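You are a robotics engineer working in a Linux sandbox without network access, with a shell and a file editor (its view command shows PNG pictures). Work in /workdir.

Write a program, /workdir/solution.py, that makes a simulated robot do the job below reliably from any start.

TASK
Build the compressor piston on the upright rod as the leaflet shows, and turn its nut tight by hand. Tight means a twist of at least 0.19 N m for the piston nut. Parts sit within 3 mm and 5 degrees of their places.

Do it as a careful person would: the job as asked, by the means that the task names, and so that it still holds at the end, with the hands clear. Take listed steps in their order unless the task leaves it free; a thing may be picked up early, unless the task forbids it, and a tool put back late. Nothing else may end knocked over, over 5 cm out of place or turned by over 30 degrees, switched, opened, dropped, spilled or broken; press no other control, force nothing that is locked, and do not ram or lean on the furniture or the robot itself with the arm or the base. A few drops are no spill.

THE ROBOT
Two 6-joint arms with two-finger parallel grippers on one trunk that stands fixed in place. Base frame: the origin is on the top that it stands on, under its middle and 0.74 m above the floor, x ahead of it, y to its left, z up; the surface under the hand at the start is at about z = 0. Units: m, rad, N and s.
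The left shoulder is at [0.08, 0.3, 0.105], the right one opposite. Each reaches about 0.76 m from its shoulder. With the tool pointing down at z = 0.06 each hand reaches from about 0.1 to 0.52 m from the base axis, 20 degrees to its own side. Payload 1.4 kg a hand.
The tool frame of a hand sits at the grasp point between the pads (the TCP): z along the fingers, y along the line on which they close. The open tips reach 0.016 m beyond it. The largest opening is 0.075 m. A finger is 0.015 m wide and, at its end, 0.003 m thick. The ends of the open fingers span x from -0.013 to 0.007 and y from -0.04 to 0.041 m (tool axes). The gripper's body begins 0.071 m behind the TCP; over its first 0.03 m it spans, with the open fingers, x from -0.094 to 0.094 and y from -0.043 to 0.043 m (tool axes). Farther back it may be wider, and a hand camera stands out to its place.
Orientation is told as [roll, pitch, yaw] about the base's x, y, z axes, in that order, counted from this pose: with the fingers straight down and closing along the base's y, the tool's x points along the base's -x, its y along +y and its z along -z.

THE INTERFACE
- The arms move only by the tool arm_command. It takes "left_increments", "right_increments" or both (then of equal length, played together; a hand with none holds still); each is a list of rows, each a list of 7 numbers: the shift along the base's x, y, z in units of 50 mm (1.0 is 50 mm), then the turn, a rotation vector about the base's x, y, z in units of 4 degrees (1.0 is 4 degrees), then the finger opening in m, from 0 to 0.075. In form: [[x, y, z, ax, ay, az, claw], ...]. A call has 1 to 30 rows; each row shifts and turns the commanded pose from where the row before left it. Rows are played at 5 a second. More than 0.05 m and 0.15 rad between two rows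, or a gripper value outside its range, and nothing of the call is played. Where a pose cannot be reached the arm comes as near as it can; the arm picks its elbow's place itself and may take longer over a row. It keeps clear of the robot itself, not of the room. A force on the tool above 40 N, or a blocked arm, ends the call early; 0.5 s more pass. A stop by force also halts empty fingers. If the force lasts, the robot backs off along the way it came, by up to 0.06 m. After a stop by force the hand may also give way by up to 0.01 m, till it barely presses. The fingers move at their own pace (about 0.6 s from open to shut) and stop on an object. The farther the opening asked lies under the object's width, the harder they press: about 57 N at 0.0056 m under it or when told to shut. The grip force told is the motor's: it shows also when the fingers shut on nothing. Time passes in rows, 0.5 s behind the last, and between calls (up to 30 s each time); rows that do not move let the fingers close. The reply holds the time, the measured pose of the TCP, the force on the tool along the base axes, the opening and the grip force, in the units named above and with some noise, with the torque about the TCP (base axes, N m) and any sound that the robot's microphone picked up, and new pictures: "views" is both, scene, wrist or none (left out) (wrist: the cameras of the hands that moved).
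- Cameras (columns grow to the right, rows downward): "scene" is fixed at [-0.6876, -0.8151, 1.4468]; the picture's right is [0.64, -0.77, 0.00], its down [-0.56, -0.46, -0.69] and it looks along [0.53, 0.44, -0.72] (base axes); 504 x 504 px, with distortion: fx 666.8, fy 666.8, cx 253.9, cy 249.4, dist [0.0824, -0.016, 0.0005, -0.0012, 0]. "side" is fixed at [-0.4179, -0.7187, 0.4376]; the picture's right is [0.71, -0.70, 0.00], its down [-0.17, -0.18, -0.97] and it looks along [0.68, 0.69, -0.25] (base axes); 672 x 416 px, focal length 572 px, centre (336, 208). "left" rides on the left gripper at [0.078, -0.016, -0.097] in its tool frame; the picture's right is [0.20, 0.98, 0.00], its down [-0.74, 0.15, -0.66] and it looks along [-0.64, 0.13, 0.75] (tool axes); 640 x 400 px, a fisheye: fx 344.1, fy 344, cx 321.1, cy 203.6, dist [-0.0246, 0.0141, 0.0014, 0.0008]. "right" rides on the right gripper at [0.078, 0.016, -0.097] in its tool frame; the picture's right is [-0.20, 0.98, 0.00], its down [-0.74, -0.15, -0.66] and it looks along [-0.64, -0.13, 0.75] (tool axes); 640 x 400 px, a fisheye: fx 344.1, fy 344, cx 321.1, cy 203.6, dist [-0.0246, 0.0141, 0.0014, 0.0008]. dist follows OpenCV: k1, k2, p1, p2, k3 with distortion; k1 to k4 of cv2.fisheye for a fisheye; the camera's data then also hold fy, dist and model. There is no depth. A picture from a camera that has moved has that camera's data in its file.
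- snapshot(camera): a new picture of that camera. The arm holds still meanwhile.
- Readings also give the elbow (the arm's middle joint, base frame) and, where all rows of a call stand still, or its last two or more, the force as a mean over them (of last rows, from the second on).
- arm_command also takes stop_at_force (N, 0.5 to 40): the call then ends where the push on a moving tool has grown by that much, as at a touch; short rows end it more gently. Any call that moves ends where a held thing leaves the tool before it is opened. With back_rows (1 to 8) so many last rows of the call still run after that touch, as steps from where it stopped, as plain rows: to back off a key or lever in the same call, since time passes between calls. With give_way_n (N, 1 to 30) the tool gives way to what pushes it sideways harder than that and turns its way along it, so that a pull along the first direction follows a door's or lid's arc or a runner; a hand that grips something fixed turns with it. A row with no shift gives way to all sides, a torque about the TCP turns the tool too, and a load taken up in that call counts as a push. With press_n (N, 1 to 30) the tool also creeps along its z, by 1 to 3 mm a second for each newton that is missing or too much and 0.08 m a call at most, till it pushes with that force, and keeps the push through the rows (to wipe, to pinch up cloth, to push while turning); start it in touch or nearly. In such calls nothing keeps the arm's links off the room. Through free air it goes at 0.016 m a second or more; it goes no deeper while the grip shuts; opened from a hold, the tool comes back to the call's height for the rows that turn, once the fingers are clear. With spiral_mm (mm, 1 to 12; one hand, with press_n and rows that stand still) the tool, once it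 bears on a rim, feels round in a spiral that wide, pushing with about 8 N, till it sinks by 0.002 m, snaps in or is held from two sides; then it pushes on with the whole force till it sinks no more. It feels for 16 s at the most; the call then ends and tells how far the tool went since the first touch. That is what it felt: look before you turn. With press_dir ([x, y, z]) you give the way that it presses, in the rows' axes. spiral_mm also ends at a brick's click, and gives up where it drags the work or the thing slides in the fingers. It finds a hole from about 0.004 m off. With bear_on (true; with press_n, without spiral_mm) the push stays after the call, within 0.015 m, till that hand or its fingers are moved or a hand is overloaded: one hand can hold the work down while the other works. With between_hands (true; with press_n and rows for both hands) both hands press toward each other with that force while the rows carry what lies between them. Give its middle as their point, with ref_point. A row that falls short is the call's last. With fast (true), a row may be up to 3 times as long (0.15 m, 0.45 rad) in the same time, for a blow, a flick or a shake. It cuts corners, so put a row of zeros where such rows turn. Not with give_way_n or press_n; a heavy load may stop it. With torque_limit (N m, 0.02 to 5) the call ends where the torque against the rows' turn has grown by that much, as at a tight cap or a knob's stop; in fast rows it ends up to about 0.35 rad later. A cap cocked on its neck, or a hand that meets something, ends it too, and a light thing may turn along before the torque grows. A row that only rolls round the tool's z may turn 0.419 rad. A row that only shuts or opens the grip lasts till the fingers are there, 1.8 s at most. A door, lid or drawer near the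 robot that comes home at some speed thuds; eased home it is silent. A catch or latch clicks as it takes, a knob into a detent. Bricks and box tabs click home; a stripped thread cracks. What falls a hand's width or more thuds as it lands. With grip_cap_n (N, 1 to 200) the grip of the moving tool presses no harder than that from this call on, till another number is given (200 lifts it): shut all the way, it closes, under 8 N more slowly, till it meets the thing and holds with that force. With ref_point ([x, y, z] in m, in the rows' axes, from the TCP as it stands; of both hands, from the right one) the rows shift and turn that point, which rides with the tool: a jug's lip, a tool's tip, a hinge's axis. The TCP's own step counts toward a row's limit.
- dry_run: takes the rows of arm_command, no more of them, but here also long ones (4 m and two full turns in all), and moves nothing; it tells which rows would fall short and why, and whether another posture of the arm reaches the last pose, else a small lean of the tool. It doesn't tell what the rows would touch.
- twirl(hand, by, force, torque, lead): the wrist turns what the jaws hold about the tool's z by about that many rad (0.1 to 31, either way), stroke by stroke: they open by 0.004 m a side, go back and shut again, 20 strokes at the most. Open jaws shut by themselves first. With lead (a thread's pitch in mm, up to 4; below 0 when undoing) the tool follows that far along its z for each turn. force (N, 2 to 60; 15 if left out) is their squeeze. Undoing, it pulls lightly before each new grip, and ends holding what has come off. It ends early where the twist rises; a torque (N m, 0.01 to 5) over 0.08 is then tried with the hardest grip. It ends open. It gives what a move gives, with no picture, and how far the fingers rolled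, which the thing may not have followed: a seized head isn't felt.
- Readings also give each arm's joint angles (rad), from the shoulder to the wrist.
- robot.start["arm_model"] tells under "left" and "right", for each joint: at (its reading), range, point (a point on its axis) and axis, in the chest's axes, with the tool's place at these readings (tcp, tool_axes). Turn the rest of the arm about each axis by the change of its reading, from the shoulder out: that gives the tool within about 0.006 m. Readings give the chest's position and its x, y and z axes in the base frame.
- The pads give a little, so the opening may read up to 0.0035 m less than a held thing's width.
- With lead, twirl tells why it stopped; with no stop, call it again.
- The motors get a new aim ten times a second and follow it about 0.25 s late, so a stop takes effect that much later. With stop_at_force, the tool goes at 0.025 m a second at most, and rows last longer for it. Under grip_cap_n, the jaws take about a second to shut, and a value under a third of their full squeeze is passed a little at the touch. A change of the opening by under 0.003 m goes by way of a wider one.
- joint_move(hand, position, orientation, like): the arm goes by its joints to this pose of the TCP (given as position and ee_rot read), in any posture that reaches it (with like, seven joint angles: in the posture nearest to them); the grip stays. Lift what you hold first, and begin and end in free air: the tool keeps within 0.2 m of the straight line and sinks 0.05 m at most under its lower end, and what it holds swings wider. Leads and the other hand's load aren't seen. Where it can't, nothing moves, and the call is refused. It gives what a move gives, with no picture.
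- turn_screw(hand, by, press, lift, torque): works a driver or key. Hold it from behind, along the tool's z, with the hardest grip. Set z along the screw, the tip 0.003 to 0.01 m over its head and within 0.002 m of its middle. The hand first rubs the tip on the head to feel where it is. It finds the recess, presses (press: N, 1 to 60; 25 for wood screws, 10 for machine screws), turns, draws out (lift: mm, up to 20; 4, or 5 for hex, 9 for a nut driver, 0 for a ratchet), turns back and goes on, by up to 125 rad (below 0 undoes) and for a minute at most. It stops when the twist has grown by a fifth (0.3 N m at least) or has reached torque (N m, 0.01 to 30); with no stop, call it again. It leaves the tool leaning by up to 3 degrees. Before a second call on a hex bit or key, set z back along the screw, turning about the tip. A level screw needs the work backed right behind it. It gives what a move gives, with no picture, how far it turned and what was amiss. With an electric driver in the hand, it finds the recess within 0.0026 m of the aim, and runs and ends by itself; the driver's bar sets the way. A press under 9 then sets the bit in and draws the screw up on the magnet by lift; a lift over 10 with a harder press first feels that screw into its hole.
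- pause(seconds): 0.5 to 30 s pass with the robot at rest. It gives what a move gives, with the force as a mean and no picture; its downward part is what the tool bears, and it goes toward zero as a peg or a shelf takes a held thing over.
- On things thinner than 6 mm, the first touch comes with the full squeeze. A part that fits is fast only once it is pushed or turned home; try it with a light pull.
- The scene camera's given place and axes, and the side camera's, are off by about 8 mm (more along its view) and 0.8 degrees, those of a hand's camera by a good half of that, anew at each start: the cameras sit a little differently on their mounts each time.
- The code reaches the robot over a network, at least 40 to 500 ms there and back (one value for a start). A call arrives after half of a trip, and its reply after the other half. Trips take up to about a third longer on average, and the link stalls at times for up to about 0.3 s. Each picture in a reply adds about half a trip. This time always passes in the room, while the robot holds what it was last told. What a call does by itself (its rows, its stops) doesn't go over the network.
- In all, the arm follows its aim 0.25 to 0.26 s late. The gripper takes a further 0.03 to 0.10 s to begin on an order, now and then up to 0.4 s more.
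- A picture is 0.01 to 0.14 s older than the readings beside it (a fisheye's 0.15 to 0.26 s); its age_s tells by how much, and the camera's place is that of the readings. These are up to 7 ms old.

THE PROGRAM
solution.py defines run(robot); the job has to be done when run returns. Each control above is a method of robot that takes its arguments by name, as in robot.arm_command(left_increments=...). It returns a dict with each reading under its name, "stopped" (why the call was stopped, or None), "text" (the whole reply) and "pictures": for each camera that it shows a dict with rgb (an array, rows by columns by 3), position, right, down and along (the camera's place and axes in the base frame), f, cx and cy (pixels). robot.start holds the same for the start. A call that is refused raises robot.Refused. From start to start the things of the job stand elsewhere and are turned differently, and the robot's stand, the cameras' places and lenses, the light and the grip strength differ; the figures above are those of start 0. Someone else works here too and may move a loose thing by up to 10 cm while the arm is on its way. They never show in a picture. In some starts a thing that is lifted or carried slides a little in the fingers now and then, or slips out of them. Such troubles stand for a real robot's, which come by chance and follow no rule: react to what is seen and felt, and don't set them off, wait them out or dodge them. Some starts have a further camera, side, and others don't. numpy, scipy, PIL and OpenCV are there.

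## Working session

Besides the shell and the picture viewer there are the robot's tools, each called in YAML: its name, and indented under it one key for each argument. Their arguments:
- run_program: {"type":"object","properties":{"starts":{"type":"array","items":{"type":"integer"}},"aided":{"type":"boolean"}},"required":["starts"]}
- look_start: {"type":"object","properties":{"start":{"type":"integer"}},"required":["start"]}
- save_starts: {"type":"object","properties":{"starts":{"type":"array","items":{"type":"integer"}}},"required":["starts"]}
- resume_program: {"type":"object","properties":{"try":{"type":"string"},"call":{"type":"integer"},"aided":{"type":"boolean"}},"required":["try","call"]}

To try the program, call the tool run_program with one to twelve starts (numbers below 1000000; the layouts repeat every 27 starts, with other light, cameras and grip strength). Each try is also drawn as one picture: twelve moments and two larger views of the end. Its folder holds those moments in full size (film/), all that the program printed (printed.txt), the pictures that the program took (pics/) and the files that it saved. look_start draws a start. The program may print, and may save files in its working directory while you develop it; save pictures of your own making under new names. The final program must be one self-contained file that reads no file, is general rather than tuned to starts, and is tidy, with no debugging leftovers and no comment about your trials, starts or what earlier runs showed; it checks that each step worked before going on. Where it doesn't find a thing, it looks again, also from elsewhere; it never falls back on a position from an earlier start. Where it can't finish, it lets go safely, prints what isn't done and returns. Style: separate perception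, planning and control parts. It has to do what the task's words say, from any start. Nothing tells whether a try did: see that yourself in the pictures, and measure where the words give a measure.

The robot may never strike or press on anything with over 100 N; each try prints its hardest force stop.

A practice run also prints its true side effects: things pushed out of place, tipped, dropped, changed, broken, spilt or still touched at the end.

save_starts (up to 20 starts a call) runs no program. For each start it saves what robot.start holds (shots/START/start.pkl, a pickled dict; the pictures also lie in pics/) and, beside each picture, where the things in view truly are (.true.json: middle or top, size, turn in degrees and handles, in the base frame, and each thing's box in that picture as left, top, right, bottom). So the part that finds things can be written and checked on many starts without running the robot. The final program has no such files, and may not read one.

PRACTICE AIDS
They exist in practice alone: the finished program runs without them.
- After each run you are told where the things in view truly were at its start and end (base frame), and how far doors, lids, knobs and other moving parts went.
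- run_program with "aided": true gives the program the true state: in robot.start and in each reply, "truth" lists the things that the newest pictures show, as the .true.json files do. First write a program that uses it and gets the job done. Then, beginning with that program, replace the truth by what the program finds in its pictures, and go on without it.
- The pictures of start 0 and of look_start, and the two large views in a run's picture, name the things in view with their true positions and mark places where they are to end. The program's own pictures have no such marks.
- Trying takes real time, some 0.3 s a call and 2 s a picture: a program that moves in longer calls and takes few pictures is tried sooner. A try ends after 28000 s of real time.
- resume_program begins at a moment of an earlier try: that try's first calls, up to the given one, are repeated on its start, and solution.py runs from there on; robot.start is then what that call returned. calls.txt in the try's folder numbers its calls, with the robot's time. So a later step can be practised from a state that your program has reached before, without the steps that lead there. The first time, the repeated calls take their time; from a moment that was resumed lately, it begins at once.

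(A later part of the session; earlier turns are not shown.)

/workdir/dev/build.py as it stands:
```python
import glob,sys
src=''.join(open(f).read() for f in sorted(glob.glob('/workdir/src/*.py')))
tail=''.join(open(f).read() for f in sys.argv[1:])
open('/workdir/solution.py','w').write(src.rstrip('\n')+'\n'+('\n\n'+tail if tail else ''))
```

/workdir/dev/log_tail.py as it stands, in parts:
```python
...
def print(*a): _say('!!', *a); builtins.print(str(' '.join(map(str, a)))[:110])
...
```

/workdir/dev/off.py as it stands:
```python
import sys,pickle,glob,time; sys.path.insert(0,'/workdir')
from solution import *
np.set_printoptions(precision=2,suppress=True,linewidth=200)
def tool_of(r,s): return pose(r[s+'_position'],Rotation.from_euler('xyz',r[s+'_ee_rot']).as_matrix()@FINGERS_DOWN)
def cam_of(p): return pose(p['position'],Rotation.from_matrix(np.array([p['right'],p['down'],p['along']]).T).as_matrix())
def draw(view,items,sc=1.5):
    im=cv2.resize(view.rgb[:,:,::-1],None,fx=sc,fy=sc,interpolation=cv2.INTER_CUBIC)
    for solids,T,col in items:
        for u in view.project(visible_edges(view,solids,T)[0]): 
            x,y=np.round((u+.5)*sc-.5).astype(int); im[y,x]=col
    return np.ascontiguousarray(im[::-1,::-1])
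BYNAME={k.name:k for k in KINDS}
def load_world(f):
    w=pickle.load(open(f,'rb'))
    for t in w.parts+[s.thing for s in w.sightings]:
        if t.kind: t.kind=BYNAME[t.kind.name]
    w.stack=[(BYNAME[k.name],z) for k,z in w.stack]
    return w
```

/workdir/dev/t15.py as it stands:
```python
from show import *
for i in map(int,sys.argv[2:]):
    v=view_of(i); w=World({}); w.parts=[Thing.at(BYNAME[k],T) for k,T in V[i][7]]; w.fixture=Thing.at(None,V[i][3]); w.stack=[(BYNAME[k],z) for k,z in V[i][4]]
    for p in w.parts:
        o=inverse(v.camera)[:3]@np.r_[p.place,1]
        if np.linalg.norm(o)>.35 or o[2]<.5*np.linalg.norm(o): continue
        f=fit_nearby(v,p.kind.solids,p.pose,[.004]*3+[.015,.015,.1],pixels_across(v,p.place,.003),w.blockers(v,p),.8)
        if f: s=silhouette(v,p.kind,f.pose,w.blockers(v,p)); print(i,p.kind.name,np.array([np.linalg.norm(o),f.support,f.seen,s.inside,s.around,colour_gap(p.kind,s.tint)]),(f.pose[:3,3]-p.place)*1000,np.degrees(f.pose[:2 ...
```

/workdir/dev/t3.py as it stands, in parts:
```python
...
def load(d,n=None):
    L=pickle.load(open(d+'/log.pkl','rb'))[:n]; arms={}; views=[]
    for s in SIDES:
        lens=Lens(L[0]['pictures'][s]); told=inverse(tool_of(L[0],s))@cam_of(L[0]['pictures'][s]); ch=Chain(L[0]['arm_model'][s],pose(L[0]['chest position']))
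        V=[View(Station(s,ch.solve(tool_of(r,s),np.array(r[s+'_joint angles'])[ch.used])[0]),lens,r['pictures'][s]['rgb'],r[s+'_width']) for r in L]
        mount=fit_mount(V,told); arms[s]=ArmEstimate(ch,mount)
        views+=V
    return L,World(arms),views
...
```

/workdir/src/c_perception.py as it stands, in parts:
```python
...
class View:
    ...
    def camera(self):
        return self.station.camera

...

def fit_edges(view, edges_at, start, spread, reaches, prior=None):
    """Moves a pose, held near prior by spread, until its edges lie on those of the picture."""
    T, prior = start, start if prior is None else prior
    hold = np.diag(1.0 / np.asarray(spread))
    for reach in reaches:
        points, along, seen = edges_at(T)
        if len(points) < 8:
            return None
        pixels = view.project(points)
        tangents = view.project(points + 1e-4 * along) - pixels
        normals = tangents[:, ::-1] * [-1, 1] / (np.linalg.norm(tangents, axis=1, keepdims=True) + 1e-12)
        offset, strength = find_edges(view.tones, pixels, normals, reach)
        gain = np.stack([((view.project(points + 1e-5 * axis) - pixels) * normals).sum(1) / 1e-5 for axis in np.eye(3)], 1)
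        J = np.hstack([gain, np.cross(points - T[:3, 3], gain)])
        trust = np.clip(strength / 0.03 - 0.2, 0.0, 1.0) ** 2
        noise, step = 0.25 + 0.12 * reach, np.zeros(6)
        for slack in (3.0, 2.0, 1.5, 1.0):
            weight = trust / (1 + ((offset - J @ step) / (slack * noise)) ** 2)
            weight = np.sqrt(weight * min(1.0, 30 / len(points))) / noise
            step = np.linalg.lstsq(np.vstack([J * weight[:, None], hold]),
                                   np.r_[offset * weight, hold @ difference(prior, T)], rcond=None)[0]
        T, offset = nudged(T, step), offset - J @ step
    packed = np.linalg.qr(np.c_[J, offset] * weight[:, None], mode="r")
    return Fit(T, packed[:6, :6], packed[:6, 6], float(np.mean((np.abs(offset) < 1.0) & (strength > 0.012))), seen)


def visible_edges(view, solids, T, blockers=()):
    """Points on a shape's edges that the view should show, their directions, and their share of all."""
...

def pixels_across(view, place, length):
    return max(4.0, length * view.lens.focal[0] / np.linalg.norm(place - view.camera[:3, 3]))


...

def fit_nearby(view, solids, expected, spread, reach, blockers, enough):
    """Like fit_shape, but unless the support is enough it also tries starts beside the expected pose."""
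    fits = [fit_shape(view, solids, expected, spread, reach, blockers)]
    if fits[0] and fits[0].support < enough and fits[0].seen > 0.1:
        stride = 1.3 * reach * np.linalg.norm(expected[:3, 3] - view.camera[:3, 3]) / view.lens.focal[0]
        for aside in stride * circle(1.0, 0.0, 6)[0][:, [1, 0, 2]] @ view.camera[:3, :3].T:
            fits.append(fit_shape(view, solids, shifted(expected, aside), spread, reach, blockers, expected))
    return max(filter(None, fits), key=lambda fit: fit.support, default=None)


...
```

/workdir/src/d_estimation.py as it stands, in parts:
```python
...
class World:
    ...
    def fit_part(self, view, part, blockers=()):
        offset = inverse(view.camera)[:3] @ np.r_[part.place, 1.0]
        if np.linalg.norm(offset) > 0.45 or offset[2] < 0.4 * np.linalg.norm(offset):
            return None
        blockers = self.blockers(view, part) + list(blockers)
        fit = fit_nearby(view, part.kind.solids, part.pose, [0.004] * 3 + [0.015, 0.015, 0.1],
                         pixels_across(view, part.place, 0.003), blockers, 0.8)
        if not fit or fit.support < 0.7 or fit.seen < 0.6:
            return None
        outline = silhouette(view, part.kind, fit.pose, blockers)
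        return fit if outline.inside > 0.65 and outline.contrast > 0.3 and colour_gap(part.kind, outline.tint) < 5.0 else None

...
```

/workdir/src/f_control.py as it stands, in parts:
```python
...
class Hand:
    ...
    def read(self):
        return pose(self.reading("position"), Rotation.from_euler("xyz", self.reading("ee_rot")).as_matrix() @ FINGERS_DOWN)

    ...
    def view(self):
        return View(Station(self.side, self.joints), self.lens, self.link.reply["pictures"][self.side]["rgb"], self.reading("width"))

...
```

View /workdir/dev/t.png

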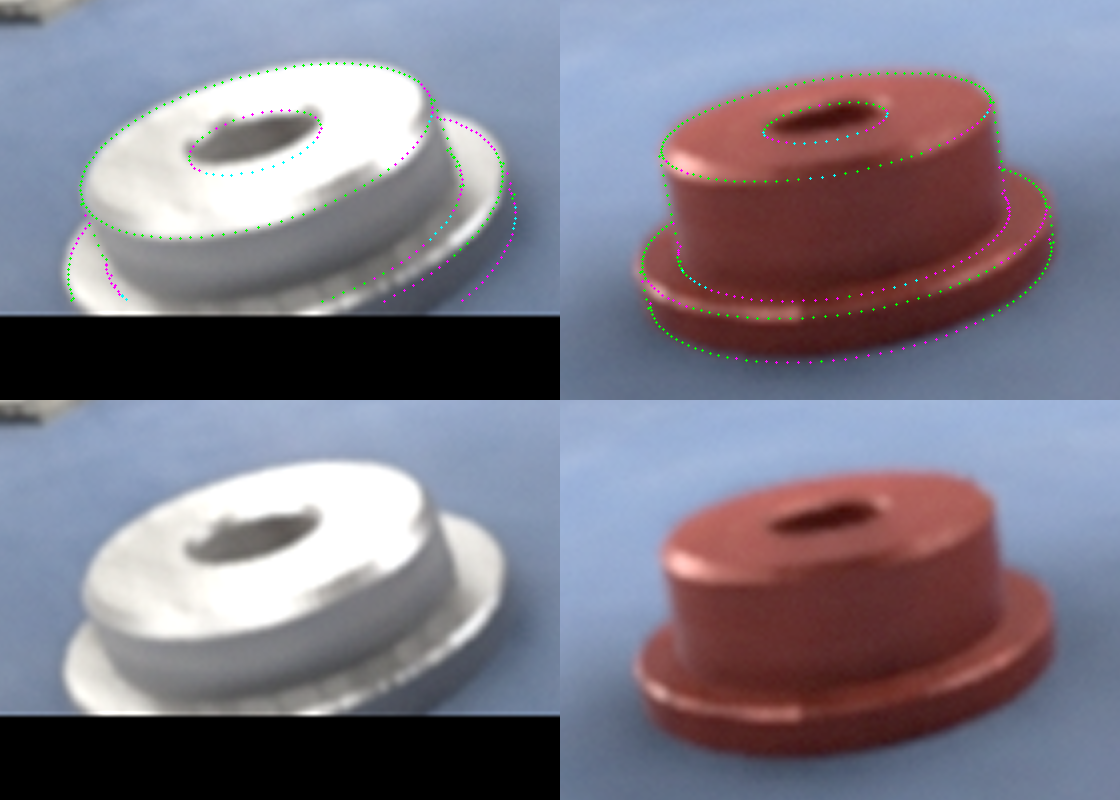

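```bash
cd /workdir && python - <<'E'
p='/workdir/src/c_perception.py'; s=open(p).read()
s=s.replace("def fit_edges(view, edges_at, start, spread, reaches, prior=None):","def fit_edges(view, edges_at, start, spread, reaches, prior=None, tolerance=1.0):")
s=s.replace("(np.abs(offset) < 1.0) & (strength > 0.012)","(np.abs(offset) < tolerance) & (strength > 0.012)")
old=s[s.index('def pixels_across'):s.index('def fit_nearby')]
new='''def pixels_across(view, place, length, least=4.0):
    return max(least, length * view.lens.focal[0] / np.linalg.norm(place - view.camera[:3, 3]))


def fit_shape(view, solids, start, spread, reach=4.0, blockers=(), prior=None):
    tolerance = pixels_across(view, start[:3, 3], 0.0007, 1.0)
    reaches = [r for r in (reach, reach, 0.7 * reach, 0.5 * reach, 0.35 * reach) if r > tolerance + 1.5]
    reaches += [tolerance + 1.5, tolerance + 1.0, tolerance + 1.0]
    return fit_edges(view, lambda T: visible_edges(view, solids, T, blockers), start, spread, reaches, prior, tolerance)


'''
s=s.replace(old,new)
open(p,'w').write(s)
p='/workdir/src/d_estimation.py'; s=open(p).read()
s=s.replace("if not fit or fit.support < 0.7 or fit.seen < 0.6:","if not fit or fit.support < 0.65 or fit.seen < 0.6:")
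open(p,'w').write(s)
E
python dev/build.py dev/log_tail.py;python dev/t15.py runs/008_start0 11;python dev/t15.py runs/008_start2 11
```

```text
11 short carrier [0.15 0.79 0.75 0.99 0.24 0.59] [4.32 0.41 1.73] [-1.83 -0.69] True
11 tall carrier [0.17 0.77 1.   1.   0.12 2.42] [6.58 0.16 1.78] [-1.2   0.54] True
11 tall carrier [0.35 0.89 0.59 1.   0.05 2.06] [-0.67 -2.06  0.4 ] [-0.14  0.87] False
11 short carrier [0.24 0.78 0.97 0.96 0.14 1.05] [ 0.21 -0.45  0.04] [-0.58  0.78] True
11 tall carrier [0.16 0.84 1.   1.   0.45 1.61] [ 1.88 -2.15 -0.69] [-1.15  0.71] True
```

run_program:
  starts: [0,2]
  aided: true

```text
start 0: the program ran to its end; ended at 129 s after 73 calls; force stops 0; side effects: stack carrier is still touched; picture: runs/009_start0/film.png
truly, at the start (base frame, m): tall carrier middle [0.418, 0.012, 0.01], turned -158.0 degrees; rider band middle [0.256, -0.178, 0.007], turned 163.0 degrees; short carrier middle [0.2, -0.024, 0.007], turned -172.0 degrees; sealing ring middle [0.168, 0.098, 0.004], turned 91.0 degrees; short carrier middle [0.406, -0.105, 0.007], turned 146.0 degrees; sealing ring middle [0.349, 0.096, 0.004], turned -121.0 degrees; short carrier middle [0.408, -0.235, 0.007], turned -79.0 degrees; breaker ring middle [0.394, 0.267, 0.004], turned -23.0 degrees; tall carrier middle [0.44, -0.346, 0.01], turned -171.0 degrees; rider band middle [0.089, -0.103, 0.007], turned 33.0 degrees; end plate middle [0.244, 0.16, 0.005], turned 91.0 degrees; piston nut middle [0.225, -0.311, 0.007], turned 5.0 degrees; leaflet middle [0.61, 0.054, 0.133], turned -97.0 degrees
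truly, at the end (base frame, m): tall carrier middle [0.418, 0.012, 0.01], turned -158.0 degrees; rider band middle [0.256, -0.178, 0.007], turned 163.0 degrees; short carrier middle [0.2, -0.024, 0.007], turned -172.0 degrees; sealing ring middle [0.168, 0.098, 0.004], turned 91.0 degrees; short carrier middle [0.406, -0.105, 0.007], turned 146.0 degrees; sealing ring middle [0.349, 0.096, 0.004], turned -121.0 degrees; short carrier middle [0.408, -0.235, 0.007], turned -79.0 degrees; breaker ring middle [0.394, 0.267, 0.004], turned -23.0 degrees; tall carrier middle [0.284, -0.05, 0.199], turned -117.0 degrees; rider band middle [0.089, -0.103, 0.007], turned 33.0 degrees; end plate middle [0.244, 0.16, 0.005], turned 91.0 degrees; piston nut middle [0.225, -0.311, 0.007], turned 5.0 degrees; leaflet middle [0.61, 0.054, 0.133], turned -97.0 degrees
tall carrier: it did not go home, so it is lifted and lined up anew
tall carrier: it did not go home, so it is lifted and lined up anew
tall carrier: it did not go home, so it is lifted and lined up anew
tall carrier: it did not go home, so it is lifted and lined up anew
tall carrier: it does not go onto the rod
Not done: it does not go onto the rod
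built 0 sim 129 real 163 cpu 75 calls 74

start 2: the program ran to its end; ended at 115 s after 65 calls; force stops 0; side effects: stack carrier is still touched; picture: runs/009_start2/film.png
truly, at the start (base frame, m): tall carrier middle [0.489, 0.119, 0.01], turned 143.0 degrees; rider band middle [0.212, 0.135, 0.007], turned -143.0 degrees; short carrier middle [0.184, -0.056, 0.007], turned -25.0 degrees; sealing ring middle [0.214, 0.236, 0.004], turned 97.0 degrees; short carrier middle [0.332, 0.374, 0.007], turned 29.0 degrees; sealing ring middle [0.297, -0.164, 0.004], turned -175.0 degrees; short carrier middle [0.432, -0.049, 0.007], turned 85.0 degrees; breaker ring middle [0.527, 0.363, 0.004], turned -78.0 degrees; tall carrier middle [0.461, -0.161, 0.01], turned 120.0 degrees; rider band middle [0.429, 0.229, 0.007], turned 145.0 degrees; end plate middle [0.303, 0.272, 0.005], turned -13.0 degrees; piston nut middle [0.342, -0.07, 0.007], turned 73.0 degrees; leaflet middle [0.666, 0.097, 0.133], turned -92.0 degrees
truly, at the end (base frame, m): tall carrier middle [0.337, 0.047, 0.194], turned 122.0 degrees; rider band middle [0.212, 0.135, 0.007], turned -143.0 degrees; short carrier middle [0.184, -0.056, 0.007], turned -25.0 degrees; sealing ring middle [0.214, 0.236, 0.004], turned 97.0 degrees; short carrier middle [0.332, 0.374, 0.007], turned 29.0 degrees; sealing ring middle [0.297, -0.164, 0.004], turned -175.0 degrees; short carrier middle [0.432, -0.049, 0.007], turned 85.0 degrees; breaker ring middle [0.527, 0.363, 0.004], turned -78.0 degrees; tall carrier middle [0.461, -0.161, 0.01], turned 120.0 degrees; rider band middle [0.429, 0.229, 0.007], turned 145.0 degrees; end plate middle [0.303, 0.272, 0.005],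 turned -13.0 degrees; piston nut middle [0.342, -0.07, 0.007], turned 73.0 degrees; leaflet middle [0.666, 0.097, 0.133], turned -92.0 degrees
tall carrier: it did not go home, so it is lifted and lined up anew
tall carrier: it did not go home, so it is lifted and lined up anew
tall carrier: it did not go home, so it is lifted and lined up anew
tall carrier: it did not go home, so it is lifted and lined up anew
tall carrier: it does not go onto the rod
Not done: it does not go onto the rod
built 0 sim 115 real 147 cpu 67 calls 66
```

```bash
cd /workdir && sed -n 4,52p runs/009_start0/dev.txt | cut -c1-190; echo; sed -n 20,50p runs/009_start2/dev.txt | cut -c1-190
```

```text
PICK tall carrier right at [ 443.2 -343.9] lean 0.84 yaw -0.11 score -1.1
  #9 t49 l F[ 0.5 -0.5 -0.5] T[ 0 -2  0] w75.0 lag[ 2.3 -1.  -3.2 -1.4  5.5 -5.6]  
  #10 t50 r F[ 0.9 -0.8  0. ] T[-1  1  2] w58.8 lag[ 2.1 -0.4  0.   0.4  5.7 -4.7]  
  #11 t51 r F[0.5 1.3 0.3] T[-2  2  1] w58.8 lag[ 2.  -0.5 -0.1  0.6  7.7 -4.7] pic 
   view found 2  cam shift at hand [-0.4 -1.2 -0.1]
  #12 t53 r F[ 1.2 -0.7 -0.3] T[-1  6 -4] w58.8 lag[ 0.1 -0.   2.  -3.5 -1.  -4.2]  
  #13 t54 r F[-0.5  0.1  0.2] T[ 1 -1  0] w58.8 lag[ 1.1 -0.4  0.8 -8.   2.3  0. ]  
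  #14 t55 r F[ 0.4 -0.4  0.3] T[-3  0  1] w58.8 lag[ 0.9 -0.3  0.6 -8.   2.3  0. ] pic 
   view found 1  cam shift at hand [-0.9  0.3 -0.4]
  #15 t56 r F[ 0.3 -0.6 -0.6] T[ 2  2 -2] w58.8 lag[ 1.2 -0.6  1.7 -9.2  0.4  3.1]  
  #16 t57 r F[ 0.5 -0.8  0.4] T[0 2 3] w58.8 lag[ 1.5  0.5  1.7 -6.3 -0.9  0.6]  
  #17 t58 r F[-0.1 -0.3 -0.1] T[-2 -4  0] w58.8 lag[ 0.8  0.3  0.9 -3.4 -2.2 -1.9]  
  #18 t59 r F[ 1.1 -0.7  1. ] T[-3  4 -3] w58.8 lag[-0.5 -0.1 -0.  -0.7  0.5 -3.1]  
  #19 t60 r F[-0.3 -0.2  0.4] T[-3 -6 -3] w58.8 lag[-1.5 -0.  -0.8  0.5  3.4 -2.9]  
  #20 t62 r F[ 0.  -0.8  0.9] T[-2  1  1] w38.7 lag[-1.  -0.3 -0.6 -2.9  3.6 -1.5]  
  #21 t63 r F[-0.6  0.2 -0.8] T[ 1 -2 -4] w38.7 lag[-3.9  0.2 -6.4 -1.3 23.6 -2.5]  
  #22 t64 r F[ 0.3 -0.4 -1. ] T[-1 -1  0] w38.7 lag[-4.1  0.3 -6.4 -1.3 23.6 -2.5] pic 
   held fit sup 0.90 seen 0.86 moved [-1.2  0.3 -0.2] [ 1.9 -0.6]
   view found 0  cam shift at hand [ 0.2 -0.   0.2]
CARRY_OVER 
  #23 t68 r F[ 0.2  0.  -1.6] T[ 0 -3  5] w38.7 lag[ -0.4  -1.7  -4.9 -16.6   9.8  -0.4] part[ -0.5  -2.1 189.4] tilt[0.6 0.9]  
LINE_UP 
  #24 t69 r F[ 1.3  0.3 -1.2] T[-1 -2 -1] w38.7 lag[  0.4  -1.7  -2.9 -19.4  11.4   0. ] part[  0.8  -0.1 190.5] tilt[0.1 0.2]  
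  #25 t70 r F[0.9 0.5 0. ] T[-1 -5 -2] w38.7 lag[ -0.4  -2.1  -4.1 -18.1  12.1  -0.5] part[ -0.9  -0.4 181.3] tilt[ 0.  -0.1]  
  #26 t71 r F[ 0.7 -0.1  0.1] T[-5  2  1] w38.7 lag[ -0.6  -1.6  -4.  -18.5  11.6   1.7] part[ -1.1   0.1 181.4] tilt[ 0.  -0.1] pic 
   held fit sup 0.87 seen 0.86 moved [-0.4  0.3 -0.2] [0.  0.4]
   view found 2 fix cam shift at hand [ 0.5 -0.9 -1.5]
  #27 t73 r F[-0.1 -0.4 -0.2] T[1 2 2] w38.7 lag[ -1.2  -1.7  -3.6 -24.8   9.3   2.3] part[ -0.5  -0.2 179.8] tilt[-0.1  0.4]  
  #28 t74 r F[-0.2  0.7 -0.2] T[-4  2 -5] w38.7 lag[ -1.7  -1.1  -4.1 -20.8  11.1   6.3] part[ -0.6   0.7 177. ] tilt[ 0.1 -0.2]  
  #29 t75 r F[ 0.2 -0.1 -0.7] T[-1  0  4] w38.7 lag[ -1.7  -1.1  -3.4 -20.8   8.7   4.2] part[ -0.   -0.1 177.2] tilt[-0.1 -0. ]  
SLIDE_DOWN 
  #30 t76 r F[0.2 0.3 0.1] T[ 0  5 -1] w38.7 lag[ -2.7  -1.7  -4.2 -23.   11.4   3.1] part[ -1.   -0.6 169.6] tilt[0.2 0.1]  
  #31 t77 r F[1.  0.  0.2] T[-4 -1  3] w38.7 lag[ -1.9  -1.7  -3.7 -23.8  12.3   0.9] part[ -0.2  -0.6 164.1] tilt[0.2 0.2]  
  #32 t78 r F[0.3 0.7 0.3] T[-2  0 -1] w38.7 lag[ -1.6  -1.2  -4.2 -24.   12.5   0.7] part[  0.1  -0.1 154.6] tilt[0.2 0.2]  
  #33 t79 r F[ 0.6 -0.6  0. ] T[-4  2  0] w38.7 lag[ -1.6  -1.3  -1.8 -16.3   6.6   0.1] part[  0.2  -0.1 147.1] tilt[-0.1 -0.3]  
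  #34 t80 r F[ 0.7 -0.2  1.2] T[-4  1  2] w38.7 lag[ -1.   -1.8  -2.  -15.4   6.8  -1.4] part[  0.9  -0.5 134. ] tilt[-0.1 -0.3]  
  #35 t82 r F[-2.1 -2.6  4.5] T[-22  19  -3] w38.7 lag[ -1.2  -1.7  10.7   4.6 -10.6  -1.8] part[  0.9   0.2 132. ] tilt[-1.1 -1.5]  
  #36 t82 r F[-1.  -0.5  3.7] T[-13  13  -2] w38.7 lag[ -1.3  -1.6  10.6   4.6 -10.6  -1.8] part[  0.8   0.3 131.9] tilt[-1.1 -1.5] pic 
   held fit sup 0.88 seen 0.79 moved [-0.5 -0.   0.3] [ 0.  -0.2]
   view found 4 fix cam shift at hand [-1.6 -0.1  0.7]
!! tall carrier: it did not go home, so it is lifted and lined up anew
  #37 t86 r F[-0.9 -1.  -2.6] T[ 2 -3  0] w38.7 lag[-2.9 -2.5 -5.1 -9.9  8.1 -3.3] part[ -1.9  -1.5 178.5] tilt[1.1 0.8]  
LINE_UP 
  #38 t87 r F[-0.2 -1.2 -0.8] T[-1  3  2] w38.7 lag[ -2.7  -1.8  -4.2 -14.   11.4   1.6] part[  0.1   0.7 189.3] tilt[0.2 0.2]  
  #39 t88 r F[-0.1  1.1 -0.7] T[1 1 1] w38.7 lag[ -2.8  -1.7  -4.3 -22.3  17.4   2.8] part[ -0.2  -0.1 182.3] tilt[0.3 0.5]  
  #40 t88 r F[ 0.6  0.2 -0.5] T[-3 -1  6] w38.7 lag[ -2.8  -1.8  -4.3 -22.3  17.4   2.8] part[ -0.2  -0.2 182.3] tilt[0.3 0.5] pic 
   held fit sup 0.92 seen 0.85 moved [ 0.1 -0.4  0.2] [-0.2  0.1]
   view found 2 fix cam shift at hand [ 0.7  0.1 -0.5]
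  #41 t91 r F[0.5 1.  0. ] T[0 0 1] w38.7 lag[ -2.   -1.4  -3.5 -20.5  12.1   3.2] part[  0.8   0.4 180.4] tilt[-0.3 -0.1]  

  #22 t66 l F[-0.1 -0.4 -1.6] T[ 1  2 -3] w38.7 lag[-3.2  1.5 -9.2 11.9 21.4 -2.4] pic 
   held fit sup 0.90 seen 0.80 moved [-0.2 -0.5 -0. ] [0.3 0.1]
   view found 1  cam shift at hand [-0.3  0.   0. ]
CARRY_OVER 
  #23 t70 l F[ 1.   0.4 -0.7] T[-2  0  0] w38.7 lag[ 0.2  1.7 -2.2  7.5  9.5  3.3] part[ -0.1   1.9 192.3] tilt[ 0.6 -0.4]  
LINE_UP 
  #24 t71 l F[ 0.1 -0.6  0.2] T[1 5 1] w38.7 lag[-2.   2.  -5.2 14.5 18.4 -0.4] part[ -2.3   0.5 185.5] tilt[ 0.5 -0.4]  
  #25 t72 l F[ 1.  -0.6 -0.4] T[1 1 1] w38.7 lag[-2.7  1.1 -4.6 14.8 15.9 -3. ] part[ -0.7  -0.9 183.1] tilt[-0.1 -0. ]  
  #26 t73 l F[ 0.9  0.6 -0.7] T[0 0 0] w38.7 lag[-2.7  1.2 -4.7 14.8 15.9 -3. ] part[ -0.7  -0.8 183. ] tilt[-0.1 -0. ] pic 
   held fit sup 0.94 seen 0.80 moved [-0.5  0.4  0.2] [-0.3  0.4]
   view found 2 fix cam shift at hand [-0.5  1.  -3.1]
  #27 t75 l F[-0.2 -0.3  1.2] T[ 5 -1  4] w38.7 lag[-2.2  2.1 -5.1 12.9 14.5  3.5] part[  0.5   0.9 179.1] tilt[-0.1  0.1]  
  #28 t76 l F[ 0.3 -0.1 -1.6] T[1 2 0] w38.7 lag[-2.7  2.3 -3.4 12.1 12.1  3.5] part[ -0.4   0.1 179.2] tilt[-0.1  0. ]  
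  #29 t76 l F[ 0.4 -1.1  0.4] T[1 2 1] w38.7 lag[-2.6  2.3 -3.1 11.3  9.8  3.5] part[  0.2  -0.  176.8] tilt[-0.1  0. ]  
SLIDE_DOWN 
  #30 t77 l F[ 0.5 -0.4  0.1] T[ 0  0 -2] w38.7 lag[-3.   2.  -4.2 14.5 11.9  4.6] part[ -0.5  -0.1 169.4] tilt[ 0.1 -0.2]  
  #31 t78 l F[-0.7  1.7  1.9] T[1 5 2] w38.7 lag[-3.   2.2  1.5  7.1  3.8  3.5] part[ -0.2  -0.2 169.1] tilt[-0.4  0.2]  
  #32 t80 l F[-2.7  3.5  6.5] T[7 6 0] w38.7 lag[ -3.6   2.6  10.4  -7.  -11.9   2.5] part[ -0.5  -0.4 169. ] tilt[-1.3  1. ]  
  #33 t80 l F[-2.4  2.3  4.3] T[ 9  8 -1] w38.7 lag[ -3.3   3.   10.4  -8.3 -13.4   3.5] part[ -0.2  -0.  169. ] tilt[-1.3  1.1] pic 
   held fit sup 0.90 seen 0.79 moved [-0.3  0.2 -0.1] [ 0.5 -0.5]
   view found 2 fix cam shift at hand [-0.1 -0.5 -0.6]
!! tall carrier: it did not go home, so it is lifted and lined up anew
  #34 t82 l F[ 0.   0.2 -0.9] T[ 0 -1  1] w38.7 lag[-2.9  1.8 -6.  18.4 12.9  4.1] part[ -0.1  -0.1 178. ] tilt[ 1.5 -1.5]  
LINE_UP 
  #35 t83 l F[-0.4  0.4 -1.9] T[-3 -3  2] w38.7 lag[-3.3  0.6 -6.4 22.1 18.1 -2. ] part[ -0.7  -1.2 188.1] tilt[ 0.3 -0.2]  
  #36 t84 l F[-0.8  0.9 -0.9] T[0 0 1] w38.7 lag[-3.3  0.8 -4.8 15.8 13.5 -1.6] part[  0.2   0.  184.1] tilt[-0.3  0.4]  
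  #37 t85 l F[-1.1 -0.2 -1. ] T[-2  1  0] w38.7 lag[-3.1  1.2 -4.8 14.9 14.3 -1.2] part[  0.4   0.4 184.1] tilt[-0.2  0.4] pic 
   held fit sup 0.94 seen 0.80 moved [-0.   0.1  0. ] [ 0.1 -0.1]
   view found 2 fix cam shift at hand [-1.   0.4  0.5]
  #38 t87 l F[-0.8 -0.5 -0.5] T[2 1 1] w38.7 lag[-2.5  1.7 -3.4  7.7 11.  -3. ] part[  0.6   0.3 180.9] tilt[-0.2  0.4]  
  #39 t88 l F[ 0.4 -0.1 -1.1] T[ 4 -1 -1] w38.7 lag[-1.6  1.9 -2.  12.1  5.3  2.6] part[  1.    0.3 178.9] tilt[-0.3 -0.3]  
```

```bash
cd /workdir && cat > dev/tr.py <<'E'
# truth of things near the rod at each picture
import pickle,sys,numpy as np
L=pickle.load(open(sys.argv[1]+'/log.pkl','rb')); a,b=int(sys.argv[2]),int(sys.argv[3])
for i,r in enumerate(L):
    if a<=i<=b and r['pictures']:
        print(i,[(t['name'],t['centre'],t['tilt'],t['yaw']) for t in r.get('truth',[]) if t['centre'][2]>0.015 and t['name']!='leaflet'][-int(sys.argv[4]) if len(sys.argv)>4 else 0:])
E
python dev/tr.py runs/009_start0 22 60; python dev/tr.py runs/009_start2 22 50; python dev/show.py runs/009_start0 26 36; cp dev/t.png dev/t2.png;  python dev/show.py runs/009_start2 26 33; python -c "
import cv2,numpy as np; cv2.imwrite('dev/t.png',np.vstack([cv2.imread('dev/t2.png'),cv2.imread('dev/t.png')]))"
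```

```text
22 [('tall carrier', [0.436, -0.345, 0.044], 1, -171.0)]
26 [('tall carrier', [0.285, -0.051, 0.19], 2, -117.0)]
36 [('tall carrier', [0.285, -0.05, 0.143], 3, -117.0)]
40 [('tall carrier', [0.286, -0.05, 0.192], 0, -117.0)]
48 [('tall carrier', [0.285, -0.049, 0.162], 1, -117.0)]
52 [('tall carrier', [0.286, -0.05, 0.194], 0, -117.0)]
22 [('tall carrier', [0.486, 0.119, 0.043], 1, 143.0)]
26 [('tall carrier', [0.335, 0.049, 0.191], 0, 122.0)]
33 [('tall carrier', [0.336, 0.048, 0.181], 1, 122.0)]
37 [('tall carrier', [0.336, 0.049, 0.196], 0, 122.0)]
44 [('tall carrier', [0.338, 0.048, 0.182], 1, 123.0)]
48 [('tall carrier', [0.337, 0.049, 0.195], 1, 123.0)]
```

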